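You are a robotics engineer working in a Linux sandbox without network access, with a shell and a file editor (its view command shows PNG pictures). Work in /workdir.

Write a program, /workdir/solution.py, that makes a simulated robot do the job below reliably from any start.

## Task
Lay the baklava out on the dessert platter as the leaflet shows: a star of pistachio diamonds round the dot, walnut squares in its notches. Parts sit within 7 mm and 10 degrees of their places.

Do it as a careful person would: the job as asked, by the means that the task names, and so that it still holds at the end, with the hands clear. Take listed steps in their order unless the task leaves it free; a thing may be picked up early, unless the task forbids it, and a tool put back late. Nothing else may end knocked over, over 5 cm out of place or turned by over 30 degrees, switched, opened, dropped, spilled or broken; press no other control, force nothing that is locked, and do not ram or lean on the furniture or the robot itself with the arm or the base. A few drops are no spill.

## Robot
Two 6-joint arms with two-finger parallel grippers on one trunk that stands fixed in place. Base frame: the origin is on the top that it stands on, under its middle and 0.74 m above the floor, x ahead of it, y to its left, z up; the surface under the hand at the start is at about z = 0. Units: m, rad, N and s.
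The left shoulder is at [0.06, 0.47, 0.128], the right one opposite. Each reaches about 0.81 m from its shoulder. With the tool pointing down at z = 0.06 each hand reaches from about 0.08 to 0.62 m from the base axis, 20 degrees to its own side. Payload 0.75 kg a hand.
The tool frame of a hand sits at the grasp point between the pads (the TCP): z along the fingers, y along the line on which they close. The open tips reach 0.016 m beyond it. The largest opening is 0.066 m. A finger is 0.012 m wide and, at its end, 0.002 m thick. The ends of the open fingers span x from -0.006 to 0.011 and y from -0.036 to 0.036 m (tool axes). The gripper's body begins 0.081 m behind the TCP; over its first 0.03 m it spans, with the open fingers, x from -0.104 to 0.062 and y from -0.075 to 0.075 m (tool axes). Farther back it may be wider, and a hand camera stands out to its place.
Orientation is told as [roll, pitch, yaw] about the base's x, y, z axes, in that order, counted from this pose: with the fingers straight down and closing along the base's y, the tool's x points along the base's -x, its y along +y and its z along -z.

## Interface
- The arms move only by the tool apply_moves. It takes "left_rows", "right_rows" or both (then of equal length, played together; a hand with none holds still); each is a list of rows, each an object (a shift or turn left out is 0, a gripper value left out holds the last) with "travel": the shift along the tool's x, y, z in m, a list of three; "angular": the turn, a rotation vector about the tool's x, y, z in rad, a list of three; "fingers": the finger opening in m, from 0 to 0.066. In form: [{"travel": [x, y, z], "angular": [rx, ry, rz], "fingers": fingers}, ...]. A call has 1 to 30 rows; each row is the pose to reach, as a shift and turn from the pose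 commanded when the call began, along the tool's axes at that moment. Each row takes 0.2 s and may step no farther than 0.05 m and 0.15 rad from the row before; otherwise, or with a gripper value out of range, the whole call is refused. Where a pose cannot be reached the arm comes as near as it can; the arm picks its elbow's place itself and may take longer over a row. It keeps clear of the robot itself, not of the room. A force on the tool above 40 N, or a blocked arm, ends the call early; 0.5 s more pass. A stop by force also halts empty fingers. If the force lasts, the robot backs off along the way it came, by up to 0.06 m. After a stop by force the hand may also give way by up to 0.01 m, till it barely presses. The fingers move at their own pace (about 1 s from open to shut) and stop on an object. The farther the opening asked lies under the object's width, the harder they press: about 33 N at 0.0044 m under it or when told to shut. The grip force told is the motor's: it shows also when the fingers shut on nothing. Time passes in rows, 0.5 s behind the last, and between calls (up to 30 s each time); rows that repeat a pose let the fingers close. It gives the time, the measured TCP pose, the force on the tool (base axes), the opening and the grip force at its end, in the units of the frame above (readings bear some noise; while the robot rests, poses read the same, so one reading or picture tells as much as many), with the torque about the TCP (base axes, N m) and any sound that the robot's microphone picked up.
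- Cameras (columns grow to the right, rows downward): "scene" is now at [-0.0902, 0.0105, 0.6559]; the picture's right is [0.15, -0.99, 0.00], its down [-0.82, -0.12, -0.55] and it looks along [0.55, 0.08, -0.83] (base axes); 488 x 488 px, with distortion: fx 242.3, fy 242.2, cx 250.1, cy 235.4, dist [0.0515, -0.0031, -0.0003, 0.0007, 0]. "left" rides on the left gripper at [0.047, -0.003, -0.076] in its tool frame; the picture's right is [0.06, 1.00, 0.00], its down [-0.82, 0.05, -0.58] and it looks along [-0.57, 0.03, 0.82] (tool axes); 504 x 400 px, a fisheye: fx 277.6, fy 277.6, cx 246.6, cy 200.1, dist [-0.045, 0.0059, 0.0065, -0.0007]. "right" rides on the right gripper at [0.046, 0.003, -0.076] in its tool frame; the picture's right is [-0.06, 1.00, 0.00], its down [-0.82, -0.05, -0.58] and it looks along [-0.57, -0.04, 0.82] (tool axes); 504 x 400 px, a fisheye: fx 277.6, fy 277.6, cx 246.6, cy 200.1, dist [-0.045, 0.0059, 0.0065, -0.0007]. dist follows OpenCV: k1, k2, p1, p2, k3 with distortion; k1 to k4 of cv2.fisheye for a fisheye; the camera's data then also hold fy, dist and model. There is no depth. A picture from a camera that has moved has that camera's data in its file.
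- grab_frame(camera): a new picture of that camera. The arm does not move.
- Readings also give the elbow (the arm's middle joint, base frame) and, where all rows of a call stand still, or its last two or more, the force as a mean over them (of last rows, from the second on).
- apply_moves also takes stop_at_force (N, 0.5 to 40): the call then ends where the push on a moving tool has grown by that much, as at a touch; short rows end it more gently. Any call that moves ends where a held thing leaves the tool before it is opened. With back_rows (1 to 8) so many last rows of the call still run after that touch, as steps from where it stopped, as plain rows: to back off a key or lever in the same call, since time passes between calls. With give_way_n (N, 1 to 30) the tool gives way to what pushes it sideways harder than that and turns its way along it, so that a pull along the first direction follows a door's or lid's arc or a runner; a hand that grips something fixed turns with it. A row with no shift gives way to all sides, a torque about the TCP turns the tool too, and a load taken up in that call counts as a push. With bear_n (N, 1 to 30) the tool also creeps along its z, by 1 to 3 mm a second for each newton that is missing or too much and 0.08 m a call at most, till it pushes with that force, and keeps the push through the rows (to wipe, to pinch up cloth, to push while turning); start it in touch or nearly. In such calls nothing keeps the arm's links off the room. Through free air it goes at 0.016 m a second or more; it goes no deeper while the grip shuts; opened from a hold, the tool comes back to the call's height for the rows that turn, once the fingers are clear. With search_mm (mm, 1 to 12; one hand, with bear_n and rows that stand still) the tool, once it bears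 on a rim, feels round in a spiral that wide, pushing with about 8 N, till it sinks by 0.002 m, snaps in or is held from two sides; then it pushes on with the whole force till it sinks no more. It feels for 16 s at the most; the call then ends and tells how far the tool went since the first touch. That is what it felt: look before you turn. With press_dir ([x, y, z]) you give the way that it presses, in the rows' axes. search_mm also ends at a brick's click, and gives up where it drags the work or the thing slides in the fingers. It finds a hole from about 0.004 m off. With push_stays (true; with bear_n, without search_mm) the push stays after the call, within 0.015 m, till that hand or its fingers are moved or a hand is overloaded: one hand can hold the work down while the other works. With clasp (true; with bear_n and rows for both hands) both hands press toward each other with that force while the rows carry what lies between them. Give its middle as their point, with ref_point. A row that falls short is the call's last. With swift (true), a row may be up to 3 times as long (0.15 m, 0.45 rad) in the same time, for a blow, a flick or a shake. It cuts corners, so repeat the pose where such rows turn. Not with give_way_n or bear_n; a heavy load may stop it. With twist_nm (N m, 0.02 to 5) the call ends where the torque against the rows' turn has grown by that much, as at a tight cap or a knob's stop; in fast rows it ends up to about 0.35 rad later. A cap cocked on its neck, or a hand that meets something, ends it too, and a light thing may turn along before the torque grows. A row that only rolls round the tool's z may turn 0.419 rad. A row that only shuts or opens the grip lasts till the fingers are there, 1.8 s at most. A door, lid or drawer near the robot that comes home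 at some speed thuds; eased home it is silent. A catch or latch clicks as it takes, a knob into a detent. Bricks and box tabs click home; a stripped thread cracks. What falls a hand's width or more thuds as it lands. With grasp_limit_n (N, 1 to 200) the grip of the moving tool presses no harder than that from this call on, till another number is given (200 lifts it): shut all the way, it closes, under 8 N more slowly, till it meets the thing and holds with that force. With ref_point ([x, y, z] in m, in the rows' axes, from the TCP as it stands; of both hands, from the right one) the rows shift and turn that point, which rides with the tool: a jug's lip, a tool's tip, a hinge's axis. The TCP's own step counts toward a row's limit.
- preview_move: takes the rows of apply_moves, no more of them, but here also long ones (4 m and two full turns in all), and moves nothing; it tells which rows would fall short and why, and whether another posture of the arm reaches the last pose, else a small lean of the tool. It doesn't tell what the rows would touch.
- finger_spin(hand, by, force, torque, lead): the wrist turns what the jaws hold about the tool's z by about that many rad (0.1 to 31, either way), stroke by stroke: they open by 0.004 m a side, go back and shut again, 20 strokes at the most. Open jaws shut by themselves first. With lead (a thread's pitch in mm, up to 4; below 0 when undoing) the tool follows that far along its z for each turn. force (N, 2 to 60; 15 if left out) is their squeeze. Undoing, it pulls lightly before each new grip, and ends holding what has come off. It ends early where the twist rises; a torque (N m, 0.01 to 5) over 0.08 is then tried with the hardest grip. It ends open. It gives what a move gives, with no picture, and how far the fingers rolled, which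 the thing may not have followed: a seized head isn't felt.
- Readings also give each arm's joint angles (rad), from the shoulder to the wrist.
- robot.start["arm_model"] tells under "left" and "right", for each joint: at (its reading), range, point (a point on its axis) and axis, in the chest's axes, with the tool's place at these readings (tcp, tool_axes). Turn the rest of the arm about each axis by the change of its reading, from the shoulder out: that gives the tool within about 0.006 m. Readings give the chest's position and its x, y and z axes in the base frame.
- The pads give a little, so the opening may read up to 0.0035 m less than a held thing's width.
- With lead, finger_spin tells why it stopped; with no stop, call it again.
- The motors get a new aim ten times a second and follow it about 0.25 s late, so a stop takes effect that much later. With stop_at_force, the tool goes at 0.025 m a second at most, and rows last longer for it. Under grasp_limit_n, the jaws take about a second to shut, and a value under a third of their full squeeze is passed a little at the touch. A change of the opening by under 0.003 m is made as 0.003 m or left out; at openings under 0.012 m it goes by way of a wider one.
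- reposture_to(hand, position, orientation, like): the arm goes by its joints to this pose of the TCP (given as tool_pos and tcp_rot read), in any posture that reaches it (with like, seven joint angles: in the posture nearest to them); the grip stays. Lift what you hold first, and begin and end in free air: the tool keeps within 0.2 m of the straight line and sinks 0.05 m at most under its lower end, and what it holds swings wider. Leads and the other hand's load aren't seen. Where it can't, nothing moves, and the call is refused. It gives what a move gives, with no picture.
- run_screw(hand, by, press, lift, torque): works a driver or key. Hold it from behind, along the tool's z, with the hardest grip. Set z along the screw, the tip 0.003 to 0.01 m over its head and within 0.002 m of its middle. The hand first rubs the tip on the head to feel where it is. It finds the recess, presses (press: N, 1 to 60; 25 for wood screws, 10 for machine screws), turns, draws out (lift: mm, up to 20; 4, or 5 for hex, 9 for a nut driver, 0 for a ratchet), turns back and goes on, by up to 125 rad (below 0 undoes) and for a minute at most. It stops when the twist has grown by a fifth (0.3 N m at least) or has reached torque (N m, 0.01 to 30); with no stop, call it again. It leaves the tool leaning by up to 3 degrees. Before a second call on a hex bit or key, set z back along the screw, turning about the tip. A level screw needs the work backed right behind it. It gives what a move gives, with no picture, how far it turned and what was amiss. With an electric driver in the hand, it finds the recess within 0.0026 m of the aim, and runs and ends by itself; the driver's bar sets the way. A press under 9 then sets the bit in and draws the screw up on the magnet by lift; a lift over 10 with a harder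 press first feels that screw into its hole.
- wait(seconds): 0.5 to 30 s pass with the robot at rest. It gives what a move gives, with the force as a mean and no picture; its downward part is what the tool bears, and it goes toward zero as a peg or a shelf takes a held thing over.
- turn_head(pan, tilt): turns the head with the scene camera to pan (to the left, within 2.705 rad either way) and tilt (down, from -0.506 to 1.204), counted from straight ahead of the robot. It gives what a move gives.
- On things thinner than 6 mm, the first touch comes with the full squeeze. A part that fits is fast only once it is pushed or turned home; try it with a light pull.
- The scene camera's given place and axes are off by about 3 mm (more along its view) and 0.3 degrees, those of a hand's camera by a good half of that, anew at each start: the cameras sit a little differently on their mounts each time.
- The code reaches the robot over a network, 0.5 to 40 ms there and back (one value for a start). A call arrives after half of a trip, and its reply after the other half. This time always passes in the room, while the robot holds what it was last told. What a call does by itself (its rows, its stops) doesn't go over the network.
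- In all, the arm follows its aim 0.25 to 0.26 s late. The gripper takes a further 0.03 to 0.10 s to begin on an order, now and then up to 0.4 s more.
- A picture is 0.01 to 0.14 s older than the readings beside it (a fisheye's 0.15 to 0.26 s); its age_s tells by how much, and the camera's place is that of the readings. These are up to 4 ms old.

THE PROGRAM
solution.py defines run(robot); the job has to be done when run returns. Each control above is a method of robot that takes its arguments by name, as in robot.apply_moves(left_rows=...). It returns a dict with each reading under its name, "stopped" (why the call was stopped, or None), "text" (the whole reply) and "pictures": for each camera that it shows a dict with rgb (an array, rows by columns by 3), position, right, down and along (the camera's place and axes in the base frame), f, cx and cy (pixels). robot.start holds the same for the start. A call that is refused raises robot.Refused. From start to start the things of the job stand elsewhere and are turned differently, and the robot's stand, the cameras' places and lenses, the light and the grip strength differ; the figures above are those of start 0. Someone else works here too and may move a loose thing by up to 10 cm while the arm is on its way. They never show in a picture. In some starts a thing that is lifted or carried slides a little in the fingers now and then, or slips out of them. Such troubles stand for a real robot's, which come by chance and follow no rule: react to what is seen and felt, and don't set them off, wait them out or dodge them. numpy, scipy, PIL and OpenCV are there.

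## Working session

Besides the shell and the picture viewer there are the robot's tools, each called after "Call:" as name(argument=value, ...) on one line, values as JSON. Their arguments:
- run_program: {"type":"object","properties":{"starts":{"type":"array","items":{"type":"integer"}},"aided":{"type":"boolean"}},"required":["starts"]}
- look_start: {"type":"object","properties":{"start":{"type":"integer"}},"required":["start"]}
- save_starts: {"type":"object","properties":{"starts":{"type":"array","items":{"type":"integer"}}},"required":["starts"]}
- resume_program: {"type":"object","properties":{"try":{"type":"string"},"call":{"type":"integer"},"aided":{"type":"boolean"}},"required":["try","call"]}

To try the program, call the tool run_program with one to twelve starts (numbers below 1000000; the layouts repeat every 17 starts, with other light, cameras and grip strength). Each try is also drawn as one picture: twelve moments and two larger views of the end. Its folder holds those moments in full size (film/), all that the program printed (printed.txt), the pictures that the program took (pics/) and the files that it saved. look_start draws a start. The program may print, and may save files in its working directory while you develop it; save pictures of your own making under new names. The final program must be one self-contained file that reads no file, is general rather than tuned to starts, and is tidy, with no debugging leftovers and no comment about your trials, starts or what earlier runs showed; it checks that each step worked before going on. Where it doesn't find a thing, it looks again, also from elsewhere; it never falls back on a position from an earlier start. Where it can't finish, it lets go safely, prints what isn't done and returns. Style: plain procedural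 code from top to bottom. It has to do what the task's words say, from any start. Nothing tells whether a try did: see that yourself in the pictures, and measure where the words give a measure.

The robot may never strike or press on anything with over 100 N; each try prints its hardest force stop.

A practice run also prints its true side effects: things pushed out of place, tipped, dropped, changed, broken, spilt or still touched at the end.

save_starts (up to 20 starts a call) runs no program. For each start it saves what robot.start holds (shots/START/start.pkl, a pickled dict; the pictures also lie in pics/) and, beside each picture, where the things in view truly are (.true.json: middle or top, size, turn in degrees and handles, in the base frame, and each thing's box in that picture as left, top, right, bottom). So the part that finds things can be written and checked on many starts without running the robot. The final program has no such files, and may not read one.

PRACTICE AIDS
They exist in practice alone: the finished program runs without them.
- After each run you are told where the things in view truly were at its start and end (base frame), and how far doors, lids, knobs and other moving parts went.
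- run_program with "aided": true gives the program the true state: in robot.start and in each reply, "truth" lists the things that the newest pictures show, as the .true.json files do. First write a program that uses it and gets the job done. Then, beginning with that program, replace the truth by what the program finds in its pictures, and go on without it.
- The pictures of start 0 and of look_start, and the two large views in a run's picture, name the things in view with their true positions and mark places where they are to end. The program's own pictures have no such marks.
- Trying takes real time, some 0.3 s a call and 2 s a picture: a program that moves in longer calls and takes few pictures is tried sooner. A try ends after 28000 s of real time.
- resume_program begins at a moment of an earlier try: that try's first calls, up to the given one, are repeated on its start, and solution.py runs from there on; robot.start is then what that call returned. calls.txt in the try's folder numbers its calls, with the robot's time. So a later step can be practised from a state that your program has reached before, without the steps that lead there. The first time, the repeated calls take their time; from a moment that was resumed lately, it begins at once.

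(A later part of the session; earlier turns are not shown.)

```bash
cd /workdir && cat src/c_see.py
```

```text
# ---------------------------------------------------------------- pictures

def camera_pose(picture):
    frame = pose(picture["position"])
    axes = np.array([picture["right"], picture["down"], picture["along"]]).T
    frame[:3, :3] = Rotation.from_matrix(axes).as_matrix()
    return frame


def make_view(picture, eye):
    """A picture with its lens and pose, and the channels that the measurements work on."""
    rgb = np.asarray(picture["rgb"], np.float32)
    red, blue = rgb[..., 0], rgb[..., 2]
    lens = np.array([[picture["f"], 0, picture["cx"]], [0, picture["fy"], picture["cy"]], [0, 0, 1]])
    clear = np.zeros(red.shape, np.uint8)
    clear[2:-2, 2:-2] = 1
    return {"eye": eye, "lens": lens, "dist": np.array(picture["dist"], float),
            "fisheye": picture["model"] == "fisheye", "inside": clear.copy(), "clear": clear,
            "red": red, "blue": blue, "golden": (red - blue) / (red + 10), "light": np.log(red + 100)}


def without_lines(image):
    """The image with its thin dark lines painted over."""
    return cv2.morphologyEx(image, cv2.MORPH_CLOSE, cv2.getStructuringElement(cv2.MORPH_ELLIPSE, (13, 13)))


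def project(view, points):
    """Pixels of points that are given in the camera's frame."""
    across = norm(points[..., :2], axis=-1, keepdims=True) + 1e-12
    angle = np.arctan2(across, points[..., 2:])
    if view["fisheye"]:
        radius, terms = np.minimum(angle, 1.4), view["dist"]
    else:
        radius, terms = np.tan(np.minimum(angle, 1.1)), view["dist"][[0, 1, 4]]
    radius = radius * np.polyval([*terms[::-1], 1], radius ** 2)
    return points[..., :2] / across * radius * np.diag(view["lens"])[:2] + view["lens"][:2, 2]


def pixels_of(view, frame, points):
    return project(view, apply(inv(view["eye"]) @ frame, points))


def sample(image, pixels):
    return map_coordinates(image, [pixels[..., 1], pixels[..., 0]], order=1, output=np.float32)


def cover(view, pixels):
    """Marks a polygon of the picture as hidden."""
    polygon = [np.round(pixels).astype(np.int32)]
    cv2.fillPoly(view["clear"], polygon, 0)
    cv2.polylines(view["clear"], polygon, True, 0, 3)


def finger_outline(opening):
    """One finger's silhouette in the tool frame, from its knuckle over its tip to its root."""
    points = [(22, 90, -30), (17.3, 17.4, -25), (12.9, 9, -4), (8.82, 1.2, 15.45), (8.82, 0, 15.45),
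              (-1.26, 0, 15.45), (-6.04, 0.8, -4), (-20, 5, -60), (-20, 90, -76)]
    return np.array(points) / 1000 + [0, opening / 2, 0]


def hand_view(arm, picture):
    view = make_view(picture, tool_pose(arm) @ arm["mount"])
    points = finger_outline(arm["opening"])
    dense = np.linspace(points, np.roll(points, -1, 0), 8, axis=1).reshape(-1, 3)
    for side in (1, -1):
        cover(view, pixels_of(view, tool_pose(arm), dense * [1, side, 1]))
    return view


def look(robot, arm):
    return hand_view(arm, robot.grab_frame(camera=arm["name"])["pictures"][arm["name"]])


def from_above(view, image, frame, half, step):
    """The image laid onto the frame's xy plane (rows along x), and where that shows something."""
    ticks = np.arange(-round(half / step), round(half / step) + 1) * step
    points = np.stack(np.broadcast_arrays(ticks[:, None], ticks, 0.0), -1)
    pixels = pixels_of(view, frame, points).astype(np.float32)
    flat = cv2.remap(image, pixels[..., 0], pixels[..., 1], cv2.INTER_LINEAR)
    clear = cv2.remap(view["clear"], pixels[..., 0], pixels[..., 1], cv2.INTER_NEAREST)
    return flat, clear.astype(np.float32), ticks


def in_sight(view, frame, points):
    return sample(view["clear"], pixels_of(view, frame, points)) > 0.99


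def profiles(view, image, frame, points, normals, window, order):
    """How much the image falls (order 1) or how high it is (order 0) along each normal.

    Also gives the lines of sight to these spots, in the camera's frame."""
    offsets = np.linspace(-window, window, 81)
    spots = apply(inv(view["eye"]) @ frame, points[:, None] + offsets[:, None] * normals[:, None])
    pixels = project(view, spots)
    per_pixel = 80 / np.median(norm(pixels[:, -1] - pixels[:, 0], axis=1))
    strength = gaussian_filter1d(sample(image, pixels), 0.7 * per_pixel, order=order, mode="nearest")
    strength *= (-per_pixel) ** order * (sample(view["clear"], pixels) > 0.99)
    return np.maximum(strength, 0), unit(spots)


def peaks_of(strength, sights, least, weights=1.0):
    """The line of sight to each profile's peak, and whether that is strong enough."""
    best, rows = (strength * weights).argmax(1), np.arange(len(strength))
    beside = np.minimum(strength[rows, np.maximum(best - 1, 0)], strength[rows, np.minimum(best + 1, 80)])
    return sights[rows, best], (beside > least) & (best > 2) & (best < 78)


def align(view, frame, points, normals, sights, weights, prior, spread, slack):
    """Moves the frame until its edge points lie on the lines of sight, held to the prior by spread.

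    Gives the frame and each point's miss; misses beyond slack count less and less."""
    tangents = np.cross(normals, [0, 0, 1])
    stiffness = 1 / np.square(spread)
    for _ in range(5):
        eye = inv(frame) @ view["eye"]
        across = unit(np.cross(sights @ eye[:3, :3].T, tangents))
        miss = (across * (points - eye[:3, 3])).sum(1)
        slopes = np.c_[across, np.cross(points, across)]
        weighted = slopes.T * weights / (1 + (miss / slack) ** 2) / 0.0005 ** 2
        away = inv(prior) @ frame
        step = -np.linalg.solve(weighted @ slopes + np.diag(stiffness),
                                weighted @ miss + stiffness * np.r_[away[:3, 3], turn_of(away)])
        frame = frame @ pose(step[:3], step[3:])
    return frame, abs(miss)


def pixel_size(view, frame):
    return norm(view["eye"][:3, 3] - frame[:3, 3]) / view["lens"][0, 0]


def calibrate_mount(arm, picture):
    """Finds where the camera really sits from the outlines of the fingers before a bright ground."""
    points = finger_outline(arm["opening"])
    edges = [points[pair, :] * [1, side, 1] for side in (1, -1) for pair in ([2, 3], [4, 5], [5, 6])]
    mount = arm["mount"].copy()
    for window in (9, 6, 4, 2.5, 2):
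        view = make_view(picture, mount)
        light = np.log(np.maximum(view["red"], view["blue"]) + 40)
        offsets = np.linspace(-window, window, 81)
        slopes, misses = [], []
        for (first, last), side in zip(edges, np.repeat([1, -1], 3)):
            spots = first + np.linspace(0.2, 0.85, 12)[:, None] * (last - first)
            pixels = pixels_of(view, pose(), spots)
            outward = unit((pixels[-1] - pixels[0])[::-1] * [-side, side])
            profile = sample(light, pixels[:, None] + offsets[:, None] * outward)
            step = gaussian_filter1d(profile, 28 / window, order=1, mode="nearest") * 40 / window
            moved = [pixels_of(view, pose(-0.001 * axis), spots) for axis in np.eye(3)]
            good = step.max(1) > 0.08
            slopes.append(((np.array(moved) - pixels) @ outward).T[good])
            misses.append(offsets[step.argmax(1)][good])
        slopes, misses, shift = np.vstack(slopes), np.concatenate(misses), np.zeros(3)
        so_far = (mount - arm["mount"])[:3, 3] * 1000
        for _ in range(8):
            weighted = slopes.T / (1 + ((misses - slopes @ shift) / (window / 4)) ** 2)
            shift = np.linalg.solve(weighted @ slopes + 0.05 * np.eye(3), weighted @ misses - 0.05 * so_far)
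        mount[:3, 3] += shift / 1000
    if (abs(misses - slopes @ shift) < 0.5).sum() < 40:
        return False
    arm["mount"] = mount
    return True


# ---------------------------------------------------------------- pieces

def piece_template(kind, yaw, step):
    """Weights of a band inside and a band outside a top's outline."""
    ticks = np.arange(-round(0.044 / step), round(0.044 / step) + 1) * step
    normals = apply(level(0, 0, 0, yaw), face_normals(kind))
    beyond = (ticks[:, None, None] * normals[:, 0] + ticks[:, None] * normals[:, 1]).max(-1)
    beyond -= width_of(kind) / 2
    inside = np.exp(-0.5 * (beyond / step + 2.2) ** 2 / 1.2 ** 2)
    outside = np.exp(-0.5 * (beyond / step - 1.5) ** 2 / 0.9 ** 2)
    return (inside / inside.sum()).astype(np.float32), (outside / outside.sum()).astype(np.float32)


def match_pieces(view, plane, half, kinds, step=0.001):
    """Rough poses of the tops that lie in this plane, the clearest first."""
    golden, clear, ticks = from_above(view, view["golden"], plane, half, step)
    golden *= clear
    found = []
    for kind in kinds:
        yaws = np.arange(0, SYMMETRY[kind] - 0.01, np.radians(6))
        scores = []
        for yaw in yaws:
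            means = []
            for band in piece_template(kind, yaw, step):
                shown = cv2.filter2D(clear, -1, band, borderType=cv2.BORDER_CONSTANT)
                means.append(cv2.filter2D(golden, -1, band, borderType=cv2.BORDER_CONSTANT) / (shown + 1e-3))
            scores.append((means[0] - means[1]) * shown * (shown > 0.55) * (means[0] > 0.3))
        best, score = np.argmax(scores, 0), np.max(scores, 0)
        peaks = (score == cv2.dilate(score, np.ones((15, 15), np.uint8))) & (score > 0.09)
        for row, column in np.argwhere(peaks):
            frame = plane @ level(ticks[row], ticks[column], 0, yaws[best[row, column]])
            found.append({"kind": kind, "pose": frame, "score": score[row, column]})
    return sorted(found, key=lambda piece: -piece["score"])


def fit_piece(view, piece, spread):
    """Fits a piece's top to its edges, and tells which share of them bears that out and which is in sight.

    Beyond an edge it gets paler (platter, tray) or darker (gap, side face). A side face in full view has
    dark layers of its own; there the edge at its foot helps to tell the top's edge from them."""
    ends = corners(piece["kind"])
    shares = np.linspace(0.12, 0.88, 16)[:, None]
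    points = np.vstack([a + shares * (b - a) for a, b in zip(ends, np.roll(ends, -1, 0))])
    normals = np.repeat(face_normals(piece["kind"]), 16, 0)
    frame, pixel = piece["pose"], pixel_size(view, piece["pose"])
    for window, slack in ((0.003, 2.0), (0.002, 1.0), (0.001, 0.5)):
        eye = (inv(frame) @ view["eye"])[:3, 3]
        side_face = ((eye - points) * normals).sum(1, keepdims=True) / eye[2] * PIECE_HEIGHT / pixel
        paler, sights = profiles(view, view["golden"], frame, points, normals, window + pixel, 1)
        darker = profiles(view, view["light"], frame, points, normals, window + pixel, 1)[0]
        foot = profiles(view, view["golden"], frame, points - [0, 0, PIECE_HEIGHT], normals, window + pixel, 1)[0]
        edge = paler + darker * np.where(side_face > 8, 0.2, 1.1)
        sights, good = peaks_of(edge, sights, 0.02, 0.03 + foot * (side_face > 0))
        frame, miss = align(view, frame, points, normals, sights, good, piece["pose"], spread, slack * pixel)
    support = (good & (miss < 0.0002 + 0.7 * pixel)).reshape(4, 16).mean(1)
    pinned = min(support[0::2].max(), support[1::2].max()) > 0.35
    return {"kind": piece["kind"], "pose": frame, "support": support.mean() * pinned,
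            "shown": in_sight(view, frame, points + 2 * pixel * normals).mean()}


def cover_piece(view, piece, margin=0.001):
    top = corners(piece["kind"]) * (1 + 2 * margin / width_of(piece["kind"]))
    pixels = pixels_of(view, piece["pose"], np.vstack([top, top - [0, 0, PIECE_HEIGHT]]))
    cover(view, cv2.convexHull(pixels.astype(np.float32))[:, 0])


def find_pieces(view, plane, half, spread, known=()):
    """The pieces whose tops lie in this plane, to within the spread; the known ones are tried as well."""
    seeds = [*known, *match_pieces(view, plane, half, HALF_DIAGONALS)]
    pieces = []
    for piece in sorted((fit_piece(view, seed, spread) for seed in seeds), key=lambda fit: -fit["support"]):
        if piece["support"] > max(0.5, 0.7 * piece["shown"]) and body_room(piece, pieces) > -0.003:
            pieces.append(piece)
    return pieces


def follow(view, piece, spread, least):
    """Finds a known piece again near its last pose, if this share of its edges bears it out."""
    view = dict(view, clear=view["inside"])
    seeds = [seed for seed in match_pieces(view, piece["pose"], 0.075, [piece["kind"]])
             if apart(seed["pose"], piece["pose"]) < 0.025]
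    best = max((fit_piece(view, seed, spread) for seed in [piece, *seeds[:3]]), key=lambda fit: fit["support"])
    if best["support"] < least:
        return None
    return dict(best, pose=turned_like(piece["kind"], best["pose"], piece["pose"]))


# ---------------------------------------------------------------- platter

def match_platter(view, near, half):
    """The likeliest pose of the platter's white disc within half of a pose."""
    step = 0.002
    plane = level(*near[:2, 3], FLOOR_Z + RIM_RISE)
    white = np.log(view["blue"] + 20)
    white, clear, ticks = from_above(view, white, plane, half + 0.16, step)
    white = cv2.GaussianBlur(cv2.morphologyEx(white, cv2.MORPH_CLOSE, np.ones((5, 5), np.uint8)), (0, 0), 1.0)
    rise_x, rise_y = np.gradient(white)
    scale = cv2.erode(clear, np.ones((5, 5), np.uint8)) / np.maximum(np.hypot(rise_x, rise_y), 0.12)
    x, y = np.mgrid[-82:83, -82:83] * step
    radius = np.hypot(x, y) + 1e-9
    band = np.exp(-0.5 * ((radius - RIM_RADIUS) / 0.003) ** 2) / radius
    votes = -sum(cv2.filter2D(rise * scale, -1, band * along, borderType=cv2.BORDER_CONSTANT)
                 for rise, along in ((rise_x, x), (rise_y, y)))
    row, column = np.unravel_index(votes.argmax(), votes.shape)
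    return level(near[0, 3] + ticks[row], near[1, 3] + ticks[column], FLOOR_Z, yaw_of(near))


def fit_platter(view, rough, spread):
    """Fits the platter to its outer edge and its blue ring: (how many points bear that out, pose)."""
    ways = circle(180)
    rim, ring = ways * RIM_RADIUS + [0, 0, RIM_RISE], ways * RING_RADIUS
    ground = without_lines(view["red"])
    plain = cv2.dilate(view["golden"], np.ones((5, 5), np.uint8)) < 0.42
    ink = (1 - view["red"] / (ground + 1)) * plain * (ground > 70)
    white = np.log(without_lines(view["blue"]) + 60)
    frame, pixel = rough, pixel_size(view, rough)
    for window, slack in ((0.012, 6.0), (0.009, 3.0), (0.006, 2.0), (0.004, 1.0), (0.002, 0.7)):
        to_rim, on_rim = peaks_of(*profiles(view, white, frame, rim, ways, window + pixel, 1), 0.06)
        to_ring, on_ring = peaks_of(*profiles(view, ink, frame, ring, ways, window + pixel, 0), 0.12)
        from_within = ways @ (inv(frame) @ view["eye"])[:3, 3] < RIM_RADIUS
        good = np.r_[on_rim & from_within, on_ring & (window < 0.008)]
        frame, miss = align(view, frame, np.vstack([rim, ring]), np.vstack([ways, ways]),
                            np.vstack([to_rim, to_ring]), good * 0.5, rough, spread, slack * pixel)
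    on_rim, on_ring = (good & (miss < 0.0003 + 0.6 * pixel)).reshape(2, -1).sum(1)
    shown = (from_within & in_sight(view, frame, rim)).sum()
    return (on_rim + on_ring) * (on_rim >= max(18, 0.6 * shown)), frame


def rim_turn(view, platter):
    """By how much the platter is turned from this pose, going by the pattern on its rim."""
    radii = (0.129 + 0.001 * np.arange(16))[:, None, None]
    points = circle(896) * radii + (0.005 + 0.3 * (radii - 0.138)) * [0, 0, 1]
    pixels = pixels_of(view, platter @ level(0, 0, 0, RIM_WAVES_TURN), points)
    shown = ((sample(view["clear"], pixels) > 0.99) & (sample(view["golden"], pixels) < 0.4)).all(0)
    shown = minimum_filter1d(shown, 17, mode="wrap")
    if shown.mean() < 0.04:
        return 0.0
    band = sample(view["red"], pixels)
    waves = np.fft.rfft((band / (uniform_filter1d(band, 16, mode="wrap") + 1) - 1) * shown) / shown.sum()
    fine, coarse = (waves[:, count] @ RIM_WAVES[count].conj() for count in (56, 32))
    if abs(fine) < 0.012:
        return 0.0
    turns = (np.arange(-3, 4) * 2 * np.pi - np.angle(fine)) / 56
    return turns[np.argmax((coarse * np.exp(32j * turns)).real / 0.03 - (turns / 0.14) ** 2)]


def measure_platter(arm, view, world, spread):
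    """Finds the platter in a hand's picture. As it lies level at a known height, it also shows how far
    the hand truly leans and hangs from its readings; the arm and the view are set right by that."""
    seeds = world["platter"], match_platter(view, world["platter"], 0.12)
    support, platter = max((fit_platter(view, seed, spread) for seed in seeds), key=lambda fit: fit[0])
    if support < 45:
        return False
    in_camera = inv(view["eye"]) @ platter
    arm["tilt"] += apply(level(0, 0, 0, -azimuth(arm, arm["read"])), np.cross(platter[:3, 2], [0, 0, 1]))
    arm["drop"] += (tool_pose(arm) @ arm["mount"] @ in_camera)[2, 3] - FLOOR_Z
    view["eye"] = tool_pose(arm) @ arm["mount"]
    platter = level(*(view["eye"] @ in_camera)[:2, 3], FLOOR_Z, yaw_of(world["platter"]))
    world["platter"] = platter @ level(0, 0, 0, rim_turn(view, platter))
    return True


def pieces_on_platter(view, world):
    """The pieces that stand on the platter, in its frame."""
    tops = raised(world["platter"], PIECE_HEIGHT)
    pieces = find_pieces(view, tops, 0.15, ON_LEVEL, [in_base(world, piece) for piece in world["laid"] + places()])
    return [on_platter(world, piece) for piece in pieces if apart(piece["pose"], tops) < 0.14]


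def pastry_blobs(view, world, pieces):
    """Where pastry shows on the platter that is none of these pieces, in the platter's frame."""
    for piece in pieces:
        cover_piece(view, in_base(world, piece), 0.002)
    golden, clear, ticks = from_above(view, view["golden"], raised(world["platter"], PIECE_HEIGHT), 0.14, 0.001)
    pastry = (golden > 0.4) & (clear > 0) & (np.hypot(ticks[:, None], ticks) < 0.13)
    pastry = cv2.morphologyEx(pastry.astype(np.uint8), cv2.MORPH_OPEN, np.ones((7, 7), np.uint8))
    _, _, stats, middles = cv2.connectedComponentsWithStats(pastry)
    return [level(*(ticks[0] + 0.001 * middle[::-1]), PIECE_HEIGHT)
            for stat, middle in zip(stats[1:], middles[1:]) if stat[cv2.CC_STAT_AREA] > 200]
```

```bash
cd /workdir && cat src/d_plan.py
```

```text
# ---------------------------------------------------------------- planning

def spot(kind, radius, direction, turn=0.0):
    """A piece's pose on the platter, in the platter's frame."""
    frame = level(0, 0, 0, np.radians(direction)) @ level(radius, 0, PIECE_HEIGHT, np.radians(turn))
    return {"kind": kind, "pose": frame}


def places():
    return [dict(spot(kind, radius, direction), step=step)
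            for step, (kind, radius, directions) in enumerate(STEPS) for direction in directions]


def handover_spots(kind):
    """Spots in the star's notches where a piece can wait, askew, for the other hand."""
    return [spot(kind, radius, 22.5 + 45 * notch, turn) for notch in range(8)
            for radius, turn in {"pistachio": [(0.095, 90), (0.08, 90)], "walnut": [(0.093, 45)]}[kind]]


def in_base(world, piece):
    return dict(piece, pose=world["platter"] @ piece["pose"])


def on_platter(world, piece):
    return dict(piece, pose=inv(world["platter"]) @ piece["pose"])


def off_place(piece, place):
    """How far (m) and by how much (rad) a piece lies off a place."""
    turn = wrap(yaw_of(piece["pose"]) - yaw_of(place["pose"]), SYMMETRY[place["kind"]])
    return apart(piece["pose"], place["pose"]), abs(turn)


def fills(piece, place):
    distance, turn = off_place(piece, place)
    return piece["kind"] == place["kind"] and distance < PLACE_TOLERANCE[0] and turn < PLACE_TOLERANCE[1]


def grasp_pose(kind, face, lean):
    """The tool's pose in the piece's frame: the pads on this face and the opposite one, at their middle."""
    normal = face_normals(kind)[face]
    facing = level(0, 0, -GRIP_DEPTH / 2, np.arctan2(normal[1], normal[0]) - np.pi / 2)
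    return facing @ pose(turn=(0, -lean, 0)) @ TOOL_DOWN @ pose((-PAD_X, 0, GRIP_DEPTH / 2 - TIP_Z))


def finger_prints(piece, grasp):
    """The room that the two fingers take beside a piece, at the height of its top."""
    tips = apply(grasp, TIP_CORNERS)
    edges = np.array([[-0.23, 0, -1], [0.23, 0, -1]]) @ grasp[:3, :3].T
    lengths = -tips[:, 2:] / edges[:, 2:]
    across = unit(grasp[:3, 1] * [1, 1, 0])
    ends = tips + lengths * edges
    ends -= np.outer(ends @ across, across)
    near = width_of(piece["kind"]) / 2
    far = near + TIP_THICKNESS + FINGER_TAPER * lengths.max()
    return [apply(piece["pose"], np.vstack([ends + near * way, ends[::-1] + far * way]))[:, :2]
            for way in (across, -across)]


def finger_room(piece, grasp, others):
    """How far the fingers can open on either side of a piece before they meet another."""
    return min((gap(finger, outline(other)) for finger in finger_prints(piece, grasp) for other in others),
               default=np.inf)


def body_room(piece, others, shifts=np.zeros(2)):
    room = np.full(shifts.shape[:-1], 0.02)
    for other in others:
        room = np.minimum(room, gap(outline(piece), outline(other), shifts))
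    return room


def eased(place, others):
    """The place, shifted just enough to keep the piece clear of the others."""
    shifts = np.mgrid[-16:17, -16:17].reshape(2, -1).T * MOST_SHIFT / 16
    shifts = shifts[norm(shifts, axis=1) <= MOST_SHIFT]
    lack = np.maximum(BODY_ROOM - body_room(place, others, shifts), 0)
    cost = norm(shifts - LOOSENESS * place["pose"][:2, 3], axis=1) ** 2 + 8 * lack ** 2
    return dict(place, pose=pose((*shifts[cost.argmin()], 0)) @ place["pose"])


def cheapest(options):
    """Of (cost, choice) pairs the one that costs least; (inf, None) if none can be done."""
    return min([(np.inf, None), *options], key=lambda option: option[0])


def reach_cost(arm, tool, spare):
    """Infinite where the hand can't both hover over this pose and come down to it."""
    if not (in_reach(arm, tool, spare) and in_reach(arm, raised(tool, CARRY_HEIGHT), spare)):
        return np.inf
    return 0.1 * abs(roll_of(arm, tool)) + 20 * max(norm(wrist_offset(arm, tool)) - 0.56, 0)


def best_landing(arm, world, place, grasp, spare):
    """The best way round to set a piece that is held so down at a place: (cost, the piece as it will stand)."""
    landings = [dict(place, pose=place["pose"] @ level(0, 0, 0, turn))
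                for turn in np.arange(0, 2 * np.pi - 0.01, SYMMETRY[place["kind"]])]
    return cheapest((reach_cost(arm, world["platter"] @ landing["pose"] @ grasp, spare), landing)
                    for landing in landings)


def best_grasp(arm, world, piece, around, place):
    """The best grasp with which this arm takes a piece, from among those around it, to a place: (cost, grasp)."""
    options = []
    for lean in LEANS:
        for face in range(4):
            grasp = grasp_pose(piece["kind"], face, lean)
            cost = 4 * abs(lean) + reach_cost(arm, piece["pose"] @ grasp, 0.006)
            if cost < cheapest(options)[0]:
                cost += 200 * max(0.004 - finger_room(piece, grasp, around), 0)
                options.append((cost + best_landing(arm, world, place, grasp, 0.006)[0], grasp))
    return cheapest(options)


def free_spots(kind, others, place):
    """The handover spots that are free, and clear of the place that is to be filled."""
    return [waiting for waiting in handover_spots(kind) if body_room(waiting, [*others, place]) > 0.002]


def plan_move(arms, world, piece, around, place, others):
    """How a piece gets on its way to a place: (arm, grasp, where it is set down), or None.

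    If no arm reaches both with ease, one sets it down on the platter where the other can take it on."""
    options = []
    for arm in arms:
        cost, grasp = best_grasp(arm, world, piece, around, place)
        options.append((cost - HANDOVER_COST, (arm, grasp, place)))
    beside = [in_base(world, other) for other in others]
    for giver, taker in (arms, arms[::-1]):
        for waiting in free_spots(piece["kind"], others, place):
            if cheapest(options)[0] > 0 and body_room(in_base(world, waiting), [piece]) > 0:
                cost, grasp = best_grasp(giver, world, piece, around, waiting)
                if cost < cheapest(options)[0]:
                    cost += best_grasp(taker, world, in_base(world, waiting), beside, place)[0]
                    options.append((cost, (giver, grasp, waiting)))
    return cheapest(options)[1]
```

```bash
cd /workdir && cat src/e_job.py src/z_dev.py
```

```text
# ---------------------------------------------------------------- looking round

def take_turn(robot, arms, arm):
    for other in arms:
        if other is not arm:
            park(robot, other)


def nearest_arm(arms, frame):
    return min(arms, key=lambda arm: norm(frame[:2, 3] - arm["shoulder"][:2]))


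def face(robot, arms, arm, target, distance=0.29, swing=0.0):
    """Points the hand's camera at a target from this distance, as steeply as the arm reaches."""
    take_turn(robot, arms, arm)
    way = target[:2, 3] - arm["shoulder"][:2]
    ahead = arm["mount"][:3, 3] + distance * np.array([-np.sin(0.3), 0, np.cos(0.3)])
    for lean in np.radians(np.arange(0, 37, 4)):
        goal = (level(*target[:3, 3], np.arctan2(way[1], way[0])) @ pose(turn=(0, -lean, 0))
                @ level(0, 0, 0, swing) @ TOOL_DOWN @ pose(-ahead))
        if in_reach(arm, goal, 0.015):
            return travel(robot, arm, goal, opening=None if arm["load"] else FULL_OPENING)
    return False


def scene_view(robot, arms):
    take_turn(robot, arms, None)
    picture = robot.grab_frame(camera="scene")["pictures"]["scene"]
    return make_view(picture, camera_pose(picture))


def spot_platter(robot, arms, world):
    table = level(0.35, 0, 0, yaw_of(world["platter"]))
    world["platter"] = match_platter(scene_view(robot, arms), table, 0.3)


def calibrate(robot, arms, arm, world):
    """Learns the camera's place on the hand and the hand's true lean, over the white platter."""
    for swing in (0.0, 0.0, 0.6, -0.6):
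        if face(robot, arms, arm, world["platter"], 0.22, swing):
            picture = robot.grab_frame(camera=arm["name"])["pictures"][arm["name"]]
            if calibrate_mount(arm, picture) and measure_platter(arm, hand_view(arm, picture), world, UNKNOWN):
                return True
        spot_platter(robot, arms, world)
    return False


def view_platter(robot, arms, arm, world, swing):
    """A measured picture of the whole platter, or None."""
    for turn in (swing, swing, swing + 0.4, swing - 0.4):
        aimed = world["platter"]
        if face(robot, arms, arm, aimed, swing=turn):
            view = look(robot, arm)
            if holds(arm):
                cover_piece(view, held_piece(arm))
            if measure_platter(arm, view, world, UNKNOWN):
                if apart(aimed, world["platter"]) < 0.025:
                    return view
                continue
        spot_platter(robot, arms, world)
        if not arm["load"]:
            arm = nearest_arm(arms, world["platter"])
    return None


def survey(robot, arms, arm, world):
    """Notes what lies on the platter. Looks from further sides while glare or a finger may hide something."""
    found, hidden = [], world["laid"]
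    for swing in (0.0, 0.8, -0.8):
        view = view_platter(robot, arms, arm, world, swing)
        if view is None:
            return False
        hidden = [piece for piece in hidden
                  if not in_sight(view, in_base(world, piece)["pose"], 0.8 * corners(piece["kind"])).all()]
        found += [piece for piece in pieces_on_platter(view, world) if body_room(piece, found) > -0.003]
        hidden = [piece for piece in hidden if body_room(piece, found) > -0.003]
        world["blobs"] = pastry_blobs(view, world, found + hidden)
        if not world["blobs"] and all(near_any(piece, found) for piece in world["laid"]):
            break
    world["laid"] = found + hidden
    return True


def off_platter(world, pieces):
    return [piece for piece in pieces if apart(piece["pose"], world["platter"]) > 0.14]


def scene_leads(robot, arms, kind):
    """Where the scene camera shows something like a piece; what looks most like this kind comes first."""
    leads = []
    for lead in match_pieces(scene_view(robot, arms), level(0.3, 0, TRAY_TOPS), 0.64, HALF_DIAGONALS, 0.002):
        way = lead["pose"][:2, 3] - nearest_arm(arms, lead["pose"])["shoulder"][:2]
        if way[0] > 0.02 and 0.12 < norm(way) < 0.66 and not near_any(lead, leads):
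            leads.append(lead)
    return sorted(leads, key=lambda lead: -lead["score"] * (2 if lead["kind"] == kind else 1))


def find_supply(robot, arms, world, kind):
    """A piece of this kind that lies off the platter, and its neighbours.

    Looks first where such pieces were last seen, then wherever the scene camera shows something like
    one. A piece counts only when two views agree on it, which rules out the leaflet's drawings."""
    for from_scene in (False, True):
        leads = off_platter(world, scene_leads(robot, arms, kind) if from_scene else world["supply"][kind])
        for _ in range(14 if from_scene else 3):
            if not leads:
                break
            target = level(*leads[0]["pose"][:2, 3], TRAY_TOPS)
            arm = nearest_arm(arms, target)
            seen = []
            if face(robot, arms, arm, target):
                seen = find_pieces(look(robot, arm), target, 0.17, NEARLY_LEVEL)
            wanted = [piece for piece in off_platter(world, seen) if piece["kind"] == kind]
            wanted.sort(key=lambda piece: apart(piece["pose"], world["platter"]))
            for piece in wanted:
                if any(apart(piece["pose"], lead["pose"]) < 0.025 for lead in leads):
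                    world["supply"][kind] = [other for other in wanted if other is not piece] + [
                        lead for lead in leads if not from_scene and not near_any(lead, seen)]
                    return piece, [other for other in seen if other is not piece]
            leads = wanted + [lead for lead in leads[1:] if not near_any(lead, seen)]
    return None, []


def near_any(piece, others):
    return any(apart(piece["pose"], other["pose"]) < 0.03 for other in others)


# ---------------------------------------------------------------- handling

def holds(arm):
    """Whether the fingers still stand as far apart as the load is wide."""
    if arm["load"] and abs(arm["opening"] - width_of(arm["load"]["kind"])) > 0.004:
        arm["load"] = None
    return arm["load"] is not None


def held_piece(arm):
    return {"kind": arm["load"]["kind"], "pose": tool_pose(arm) @ inv(arm["load"]["grasp"])}


def let_go(robot, arm, play):
    """Opens each finger by this much and draws them straight up."""
    set_fingers(robot, arm, min(arm["opening"] + 0.0007 + 2 * play, FULL_OPENING))
    arm["load"] = None
    rise(robot, arm, CARRY_HEIGHT)


def pick(robot, arm, piece, grasp, around):
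    """Takes a piece by two opposite faces and lifts it. Gives where it stood, or None."""
    kind = piece["kind"]
    play = np.clip(finger_room(piece, grasp, around) - 0.001, LEAST_PLAY, 0.007)
    path, within = [raised(piece["pose"] @ grasp, CARRY_HEIGHT)], 0.006
    for _ in range(6):
        if not settle(robot, arm, *path, within=within, opening=width_of(kind) + 2 * play):
            break
        piece = follow(look(robot, arm), piece, NEARLY_LEVEL, 0.5)
        if piece is None:
            break
        goal = piece["pose"] @ grasp
        aside, above = apart(goal, tool_pose(arm)), tool_pose(arm)[2, 3] - goal[2, 3]
        if above < 0.005 and aside < 0.004:
            if max(aside, abs(above)) > 0.0013 and not settle(robot, arm, goal):
                break
            arm["load"] = {"kind": kind, "grasp": grasp}
            if not (set_fingers(robot, arm, 0.0) and holds(arm)):
                let_go(robot, arm, play)
                return None
            rise(robot, arm, CARRY_HEIGHT)
            return piece["pose"] if holds(arm) else None
        if above < 0.008 and aside > play:
            path = [raised(tool_pose(arm), 0.025), raised(goal, 0.025)]
        elif above > 0.02 and (play < 0.005 or aside > 0.015):
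            path, within = [raised(goal, 0.025), raised(goal, 0.014)], 0.0012
        else:
            path, within = [raised(goal, min(above, 0.02)), goal], 0.003
    rise(robot, arm, CARRY_HEIGHT)
    return None


def check_load(robot, arm, world):
    """Measures in one picture how the piece sits in the hand, and tells whether the platter showed too."""
    view = look(robot, arm)
    held = follow(view, held_piece(arm), IN_HAND, 0.4)
    if held:
        arm["load"]["grasp"] = inv(held["pose"]) @ tool_pose(arm)
    cover_piece(view, held_piece(arm))
    return measure_platter(arm, view, world, NEARLY_LEVEL)


def tool_for(arm, world, landing, height):
    """The tool's pose that holds the piece this high over its landing."""
    return world["platter"] @ raised(landing["pose"], height) @ arm["load"]["grasp"]


def left_to_go(arm, world, landing):
    """How far aside of its landing and how high over it the held piece is."""
    offset = (on_platter(world, held_piece(arm))["pose"] - landing["pose"])[:3, 3]
    return norm(offset[:2]), offset[2]


def choose_landing(arm, world, place, to_wait):
    """How the held piece will stand at its place or, if that is blocked or out of reach, at a free spot."""
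    grasp, others = arm["load"]["grasp"], world["laid"]
    landing = best_landing(arm, world, eased(place, others), grasp, 0.0)[1]
    if landing and not to_wait and body_room(landing, others) > 0.0005:
        return landing
    return cheapest(best_landing(arm, world, eased(waiting, others), grasp, 0.003)
                    for waiting in free_spots(place["kind"], others, place))[1]


def hover(robot, arms, arm, world, place, to_wait):
    """Carries the piece over its landing and makes sure that the platter is still there. Gives the landing."""
    landing = choose_landing(arm, world, place, to_wait)
    for _ in range(5):
        if landing is None:
            break
        expected = world["platter"]
        settle(robot, arm, tool_for(arm, world, landing, CARRY_HEIGHT), within=0.005)
        if not holds(arm):
            break
        stayed = check_load(robot, arm, world) and apart(expected, world["platter"]) < 0.022
        if not (stayed or survey(robot, arms, arm, world) and holds(arm)):
            break
        landing = choose_landing(arm, world, place, to_wait)
        if stayed and landing and left_to_go(arm, world, landing)[0] < 0.008:
            if norm(turn_of(inv(tool_pose(arm)) @ tool_for(arm, world, landing, 0))) < 0.15:
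                return landing
    return None


def move_and_check(robot, arm, world, *path, touching=False):
    """Moves the held piece and measures it anew. Tells whether the move went through with the piece."""
    went = travel(robot, arm, *path, touching=touching)
    return went and holds(arm) and check_load(robot, arm, world)


def slip_in(robot, arm, world, landing):
    """Lines the piece up over its neighbours and lowers it a little way between them."""
    if not settle(robot, arm, tool_for(arm, world, landing, PIECE_HEIGHT + 0.007), within=0.002):
        return False
    if not (holds(arm) and move_and_check(robot, arm, world, tool_for(arm, world, landing, LINE_UP_HEIGHT))):
        return False
    return left_to_go(arm, world, landing)[1] < PIECE_HEIGHT - 0.002


def lower_to_floor(robot, arm, world, landing):
    """Sets the piece straight down, and again if it comes to stand aside. Tells whether it stands there."""
    path = []
    for attempt in range(3):
        if not move_and_check(robot, arm, world, *path, tool_for(arm, world, landing, -0.001), touching=True):
            return False
        above = left_to_go(arm, world, landing)[1]
        if above > 0.002 and not move_and_check(robot, arm, world, raised(tool_pose(arm), -above), touching=True):
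            return False
        aside, above = left_to_go(arm, world, landing)
        if aside < 0.0016 + 0.0006 * attempt and above < 0.003 + 0.001 * attempt:
            return True
        path = [raised(tool_pose(arm), 0.01), tool_for(arm, world, landing, 0.01)]
    return False


def lower_to_tops(robot, arm, world, landing):
    """Lowers the piece till the fingertips are just over its neighbours' tops. Tells whether it hangs there."""
    for attempt in range(5):
        if not move_and_check(robot, arm, world, tool_for(arm, world, landing, release_height(arm))):
            return False
        aside, above = left_to_go(arm, world, landing)
        if aside < 0.0013 + 0.0003 * attempt and -0.0007 < above - release_height(arm) < 0.001 + 0.0004 * attempt:
            return True
    return False


def release_height(arm):
    return TIP_CLEARANCE - apply(arm["load"]["grasp"], TIP_CORNERS)[:, 2].min()


def lift_load(robot, arm):
    """Takes the held piece back up to the height at which it is carried."""
    lacking = FLOOR_Z + PIECE_HEIGHT + CARRY_HEIGHT - held_piece(arm)["pose"][2, 3]
    if lacking > 0.003:
        rise(robot, arm, lacking)


def put_down(robot, arms, arm, world, place):
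    """Sets the held piece down at its place or, failing that, at a free spot of the platter.

    The fingers swing out as they open, so they stay out of gaps in which they would strike a neighbour."""
    for to_wait in (False, False, True):
        landing = hover(robot, arms, arm, world, place, to_wait)
        if landing and slip_in(robot, arm, world, landing):
            room = finger_room(landing, arm["load"]["grasp"], world["laid"]) - FINGER_SWING
            if (lower_to_floor if room > LEAST_PLAY else lower_to_tops)(robot, arm, world, landing):
                let_go(robot, arm, np.clip(room, LEAST_PLAY, 0.004))
                world["laid"].append(landing)
                return
        if holds(arm):
            lift_load(robot, arm)
        if not (holds(arm) and survey(robot, arms, arm, world) and holds(arm)):
            return


def put_back(robot, arm, origin):
    """Sets the held piece down where it was taken."""
    goal = origin @ arm["load"]["grasp"]
    lift_load(robot, arm)
    if settle(robot, arm, raised(goal, CARRY_HEIGHT), raised(goal, LINE_UP_HEIGHT)):
        travel(robot, arm, goal, touching=True)
    let_go(robot, arm, LEAST_PLAY)


# ---------------------------------------------------------------- the job

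def open_places(world):
    return [place for place in places() if not any(fills(piece, place) for piece in world["laid"])]


def strays(world):
    return [piece for piece in world["laid"] if not any(fills(piece, place) for place in places())]


def take_from_platter(world, stray):
    world["laid"] = [piece for piece in world["laid"] if piece is not stray]
    return in_base(world, stray), [in_base(world, piece) for piece in world["laid"]]


def next_move(robot, arms, world):
    """The piece to move next, its neighbours and its place. Pieces that lie just off their places come
    first, then the leaflet's steps in order, each from the far side to the near one."""
    todo = open_places(world)
    for place in todo:
        for stray in strays(world):
            distance, turn = off_place(stray, place)
            if stray["kind"] == place["kind"] and distance < 0.013 and turn < 0.5:
                return *take_from_platter(world, stray), place
    todo = [place for place in todo if place["step"] == todo[0]["step"]]
    waiting = [stray for stray in strays(world) if stray["kind"] == todo[0]["kind"]]
    if waiting:
        piece, around = take_from_platter(world, waiting[0])
    else:
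        piece, around = find_supply(robot, arms, world, todo[0]["kind"])
        if piece is None:
            return None, [], None
        world["source"] = piece["pose"]
    return piece, around, max(todo, key=lambda place: apart(in_base(world, place)["pose"], world["source"]))


def run(robot):
    arms = [make_arm(robot, name) for name in ("left", "right")]
    world = {"platter": level(0, 0, 0), "source": level(0, 0, 0), "laid": [], "blobs": [],
             "supply": {kind: [] for kind in HALF_DIAGONALS}}
    for arm in arms:
        set_aim(robot, arm, park_pose(arm))
        arm["parked"] = True
    spot_platter(robot, arms, world)
    for arm in arms[::-1]:
        if not calibrate(robot, arms, arm, world):
            print("not calibrated")
    for _ in range(36):
        if not survey(robot, arms, arm, world):
            print("no platter")
            break
        if not open_places(world):
            break
        piece, around, place = next_move(robot, arms, world)
        if piece is None:
            print("no supply")
            break
        plan = plan_move(arms, world, piece, around, place, world["laid"])
        if plan is None:
            print("no plan")
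            break
        arm, grasp, landing = plan
        take_turn(robot, arms, arm)
        origin = pick(robot, arm, piece, grasp, around)
        if holds(arm):
            put_down(robot, arms, arm, world, landing)
        if holds(arm):
            put_back(robot, arm, origin)
    take_turn(robot, arms, None)


# ================= dev only =================
import pickle as _pk, time as _tm, traceback as _tb
_LOG=[]; _EV=[]; _T=[0.0]
def _ev(*a):
    s=' '.join(str(x) for x in a); _EV.append((len(_LOG),s))
def print(*a,**k):
    _ev('PRINT',*a); __builtins__['print'](*a,**k) if isinstance(__builtins__,dict) else __builtins__.print(*a,**k)
class _Proxy:
    def __init__(s,r): s.r=r; s.start=r.start
    def __getattr__(s,n):
        def f(**k):
            o=getattr(s.r,n)(**k); _LOG.append((n,k,o)); _T[0]=o.get('time_s',_T[0]); return o
        return f
def _mm(T): return np.round(T[:3,3]*1000,1).tolist()
def _wrap(name,fmt):
    g=globals(); f=g[name]
    def w(*a,**k):
        o=f(*a,**k)
        try:
            t=fmt(o,*a,**k)
            if t: _ev(name,t)
        except Exception as e: _ev(name,'fmt error',repr(e))
        return o
    g[name]=w
def _deg(v): return np.round(np.degrees(v),1).tolist()
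def _f_travel(o,robot,arm,*goals,**k):
    m=tool_pose(arm)
    return f"{arm['name']} {o} goal {_mm(goals[-1])} err {np.round((m-goals[-1])[:3,3]*1000,1).tolist()} rot {_deg(turn_of(m@inv(goals[-1])))} w {arm['opening']} t {_T[0]}"
_wrap('travel',_f_travel)
_wrap('recover',lambda o,r,arm:arm['name'])
_wrap('set_fingers',lambda o,r,arm,op:f"{op:.4f} -> {arm['opening']} at {_mm(tool_pose(arm))}")
_wrap('calibrate_mount',lambda o,arm,p:f"{arm['name']} {o} {_mm(arm['mount'])}")
_wrap('measure_platter',lambda o,arm,v,w,s:f"{arm['name']} {o} {_mm(w['platter'])} yaw {np.degrees(yaw_of(w['platter'])):.1f} tilt {_deg(arm['tilt'][:2])} drop {arm['drop']*1000:.1f}")
_wrap('follow',lambda o,v,p,s,l:'None' if o is None else f"s {o['support']:.2f} {_mm(o['pose'])} moved {np.round((o['pose']-p['pose'])[:3,3]*1000,1).tolist()} rot {_deg(turn_of(o['pose']@inv(p['pose'])))} n {_deg(o['pose'][:2,2])}")
def _laid(w):
    out=[]
    for p in w['laid']:
        d,t=min((off_place(p,pl) for pl in places() if pl['kind']==p['kind']))
        out.append(f"{p['kind'][0]}{np.degrees(np.arctan2(p['pose'][1,3],p['pose'][0,3]))%360:.0f}:{d*1000:.1f}/{np.degrees(t):.0f}")
    return f"n={len(out)} blobs {[_mm(b)[:2] for b in w['blobs']]} yaw {np.degrees(yaw_of(w['platter'])):.1f} "+' '.join(sorted(out))
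_W={}
def _f_survey(o,r,arms,arm,w):
    _W['w']=w; _W['arms']=arms; return f"{o} {_laid(w)}"
_wrap('survey',_f_survey)
_wrap('find_supply',lambda o,r,a,w,k:f"{k} {None if o[0] is None else _mm(o[0]['pose'])} around {len(o[1])}")
_wrap('plan_move',lambda o,arms,w,p,ar,pl,ot:'None' if o is None else f"{o[0]['name']} lean {np.degrees(np.arcsin(o[1][2,0])):.0f} place {_mm(pl['pose'])} {'direct' if o[2] is pl else 'via '+str(_mm(o[2]['pose']))}")
_wrap('pick',lambda o,*a:str(o is not None))
_wrap('put_back',lambda o,*a:'!')
_wrap('hover',lambda o,r,arms,arm,w,pl,tw:'None' if o is None else f"shift {np.round((o['pose']-pl['pose'])[:2,3]*1000,1).tolist()} body {body_room(o,w['laid'])*1000:.1f} finger {min(99,finger_room(o,arm['load']['grasp'],w['laid'])*1000):.0f} depth {-apply(arm['load']['grasp'],(PAD_X,0,TIP_Z))[2]*1000:.1f}")
_wrap('left_to_go',lambda o,*a:f"{o[0]*1000:.1f} {o[1]*1000:.1f}")
for _n in ('slip_in','lower_to_floor','lower_to_tops'): _wrap(_n,lambda o,*a:str(o))
_wrap('let_go',lambda o,*a:'.')
_run=run
def run(robot):
    t0=_tm.process_time()
    try: _run(_Proxy(robot))
    except Exception: print(_tb.format_exc())
    for n,k,o in _LOG:
        for p in o.get('pictures',{}).values(): p['rgb']=cv2.imencode('.png',p['rgb'])[1] if not globals().get('_REPLAY') else p['rgb']
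    if not globals().get('_REPLAY'): _pk.dump(dict(start=robot.start,log=_LOG),open('log.pkl','wb'))
    open(globals().get('_REPLAY') or 'events.txt','w').write('\n'.join(f'{i} {s}' for i,s in _EV)+'\n')
    print('calls',len(_LOG),'pics',sum(n=='grab_frame' for n,_,_ in _LOG),'sim',_T[0],'cpu',round(_tm.process_time()-t0),'stops',[(i+1,o['stopped'][:40]) for i,(_,_,o) in enumerate(_LOG) if o.get('stopped')])
    if _W: print(_laid(_W['w']))
```

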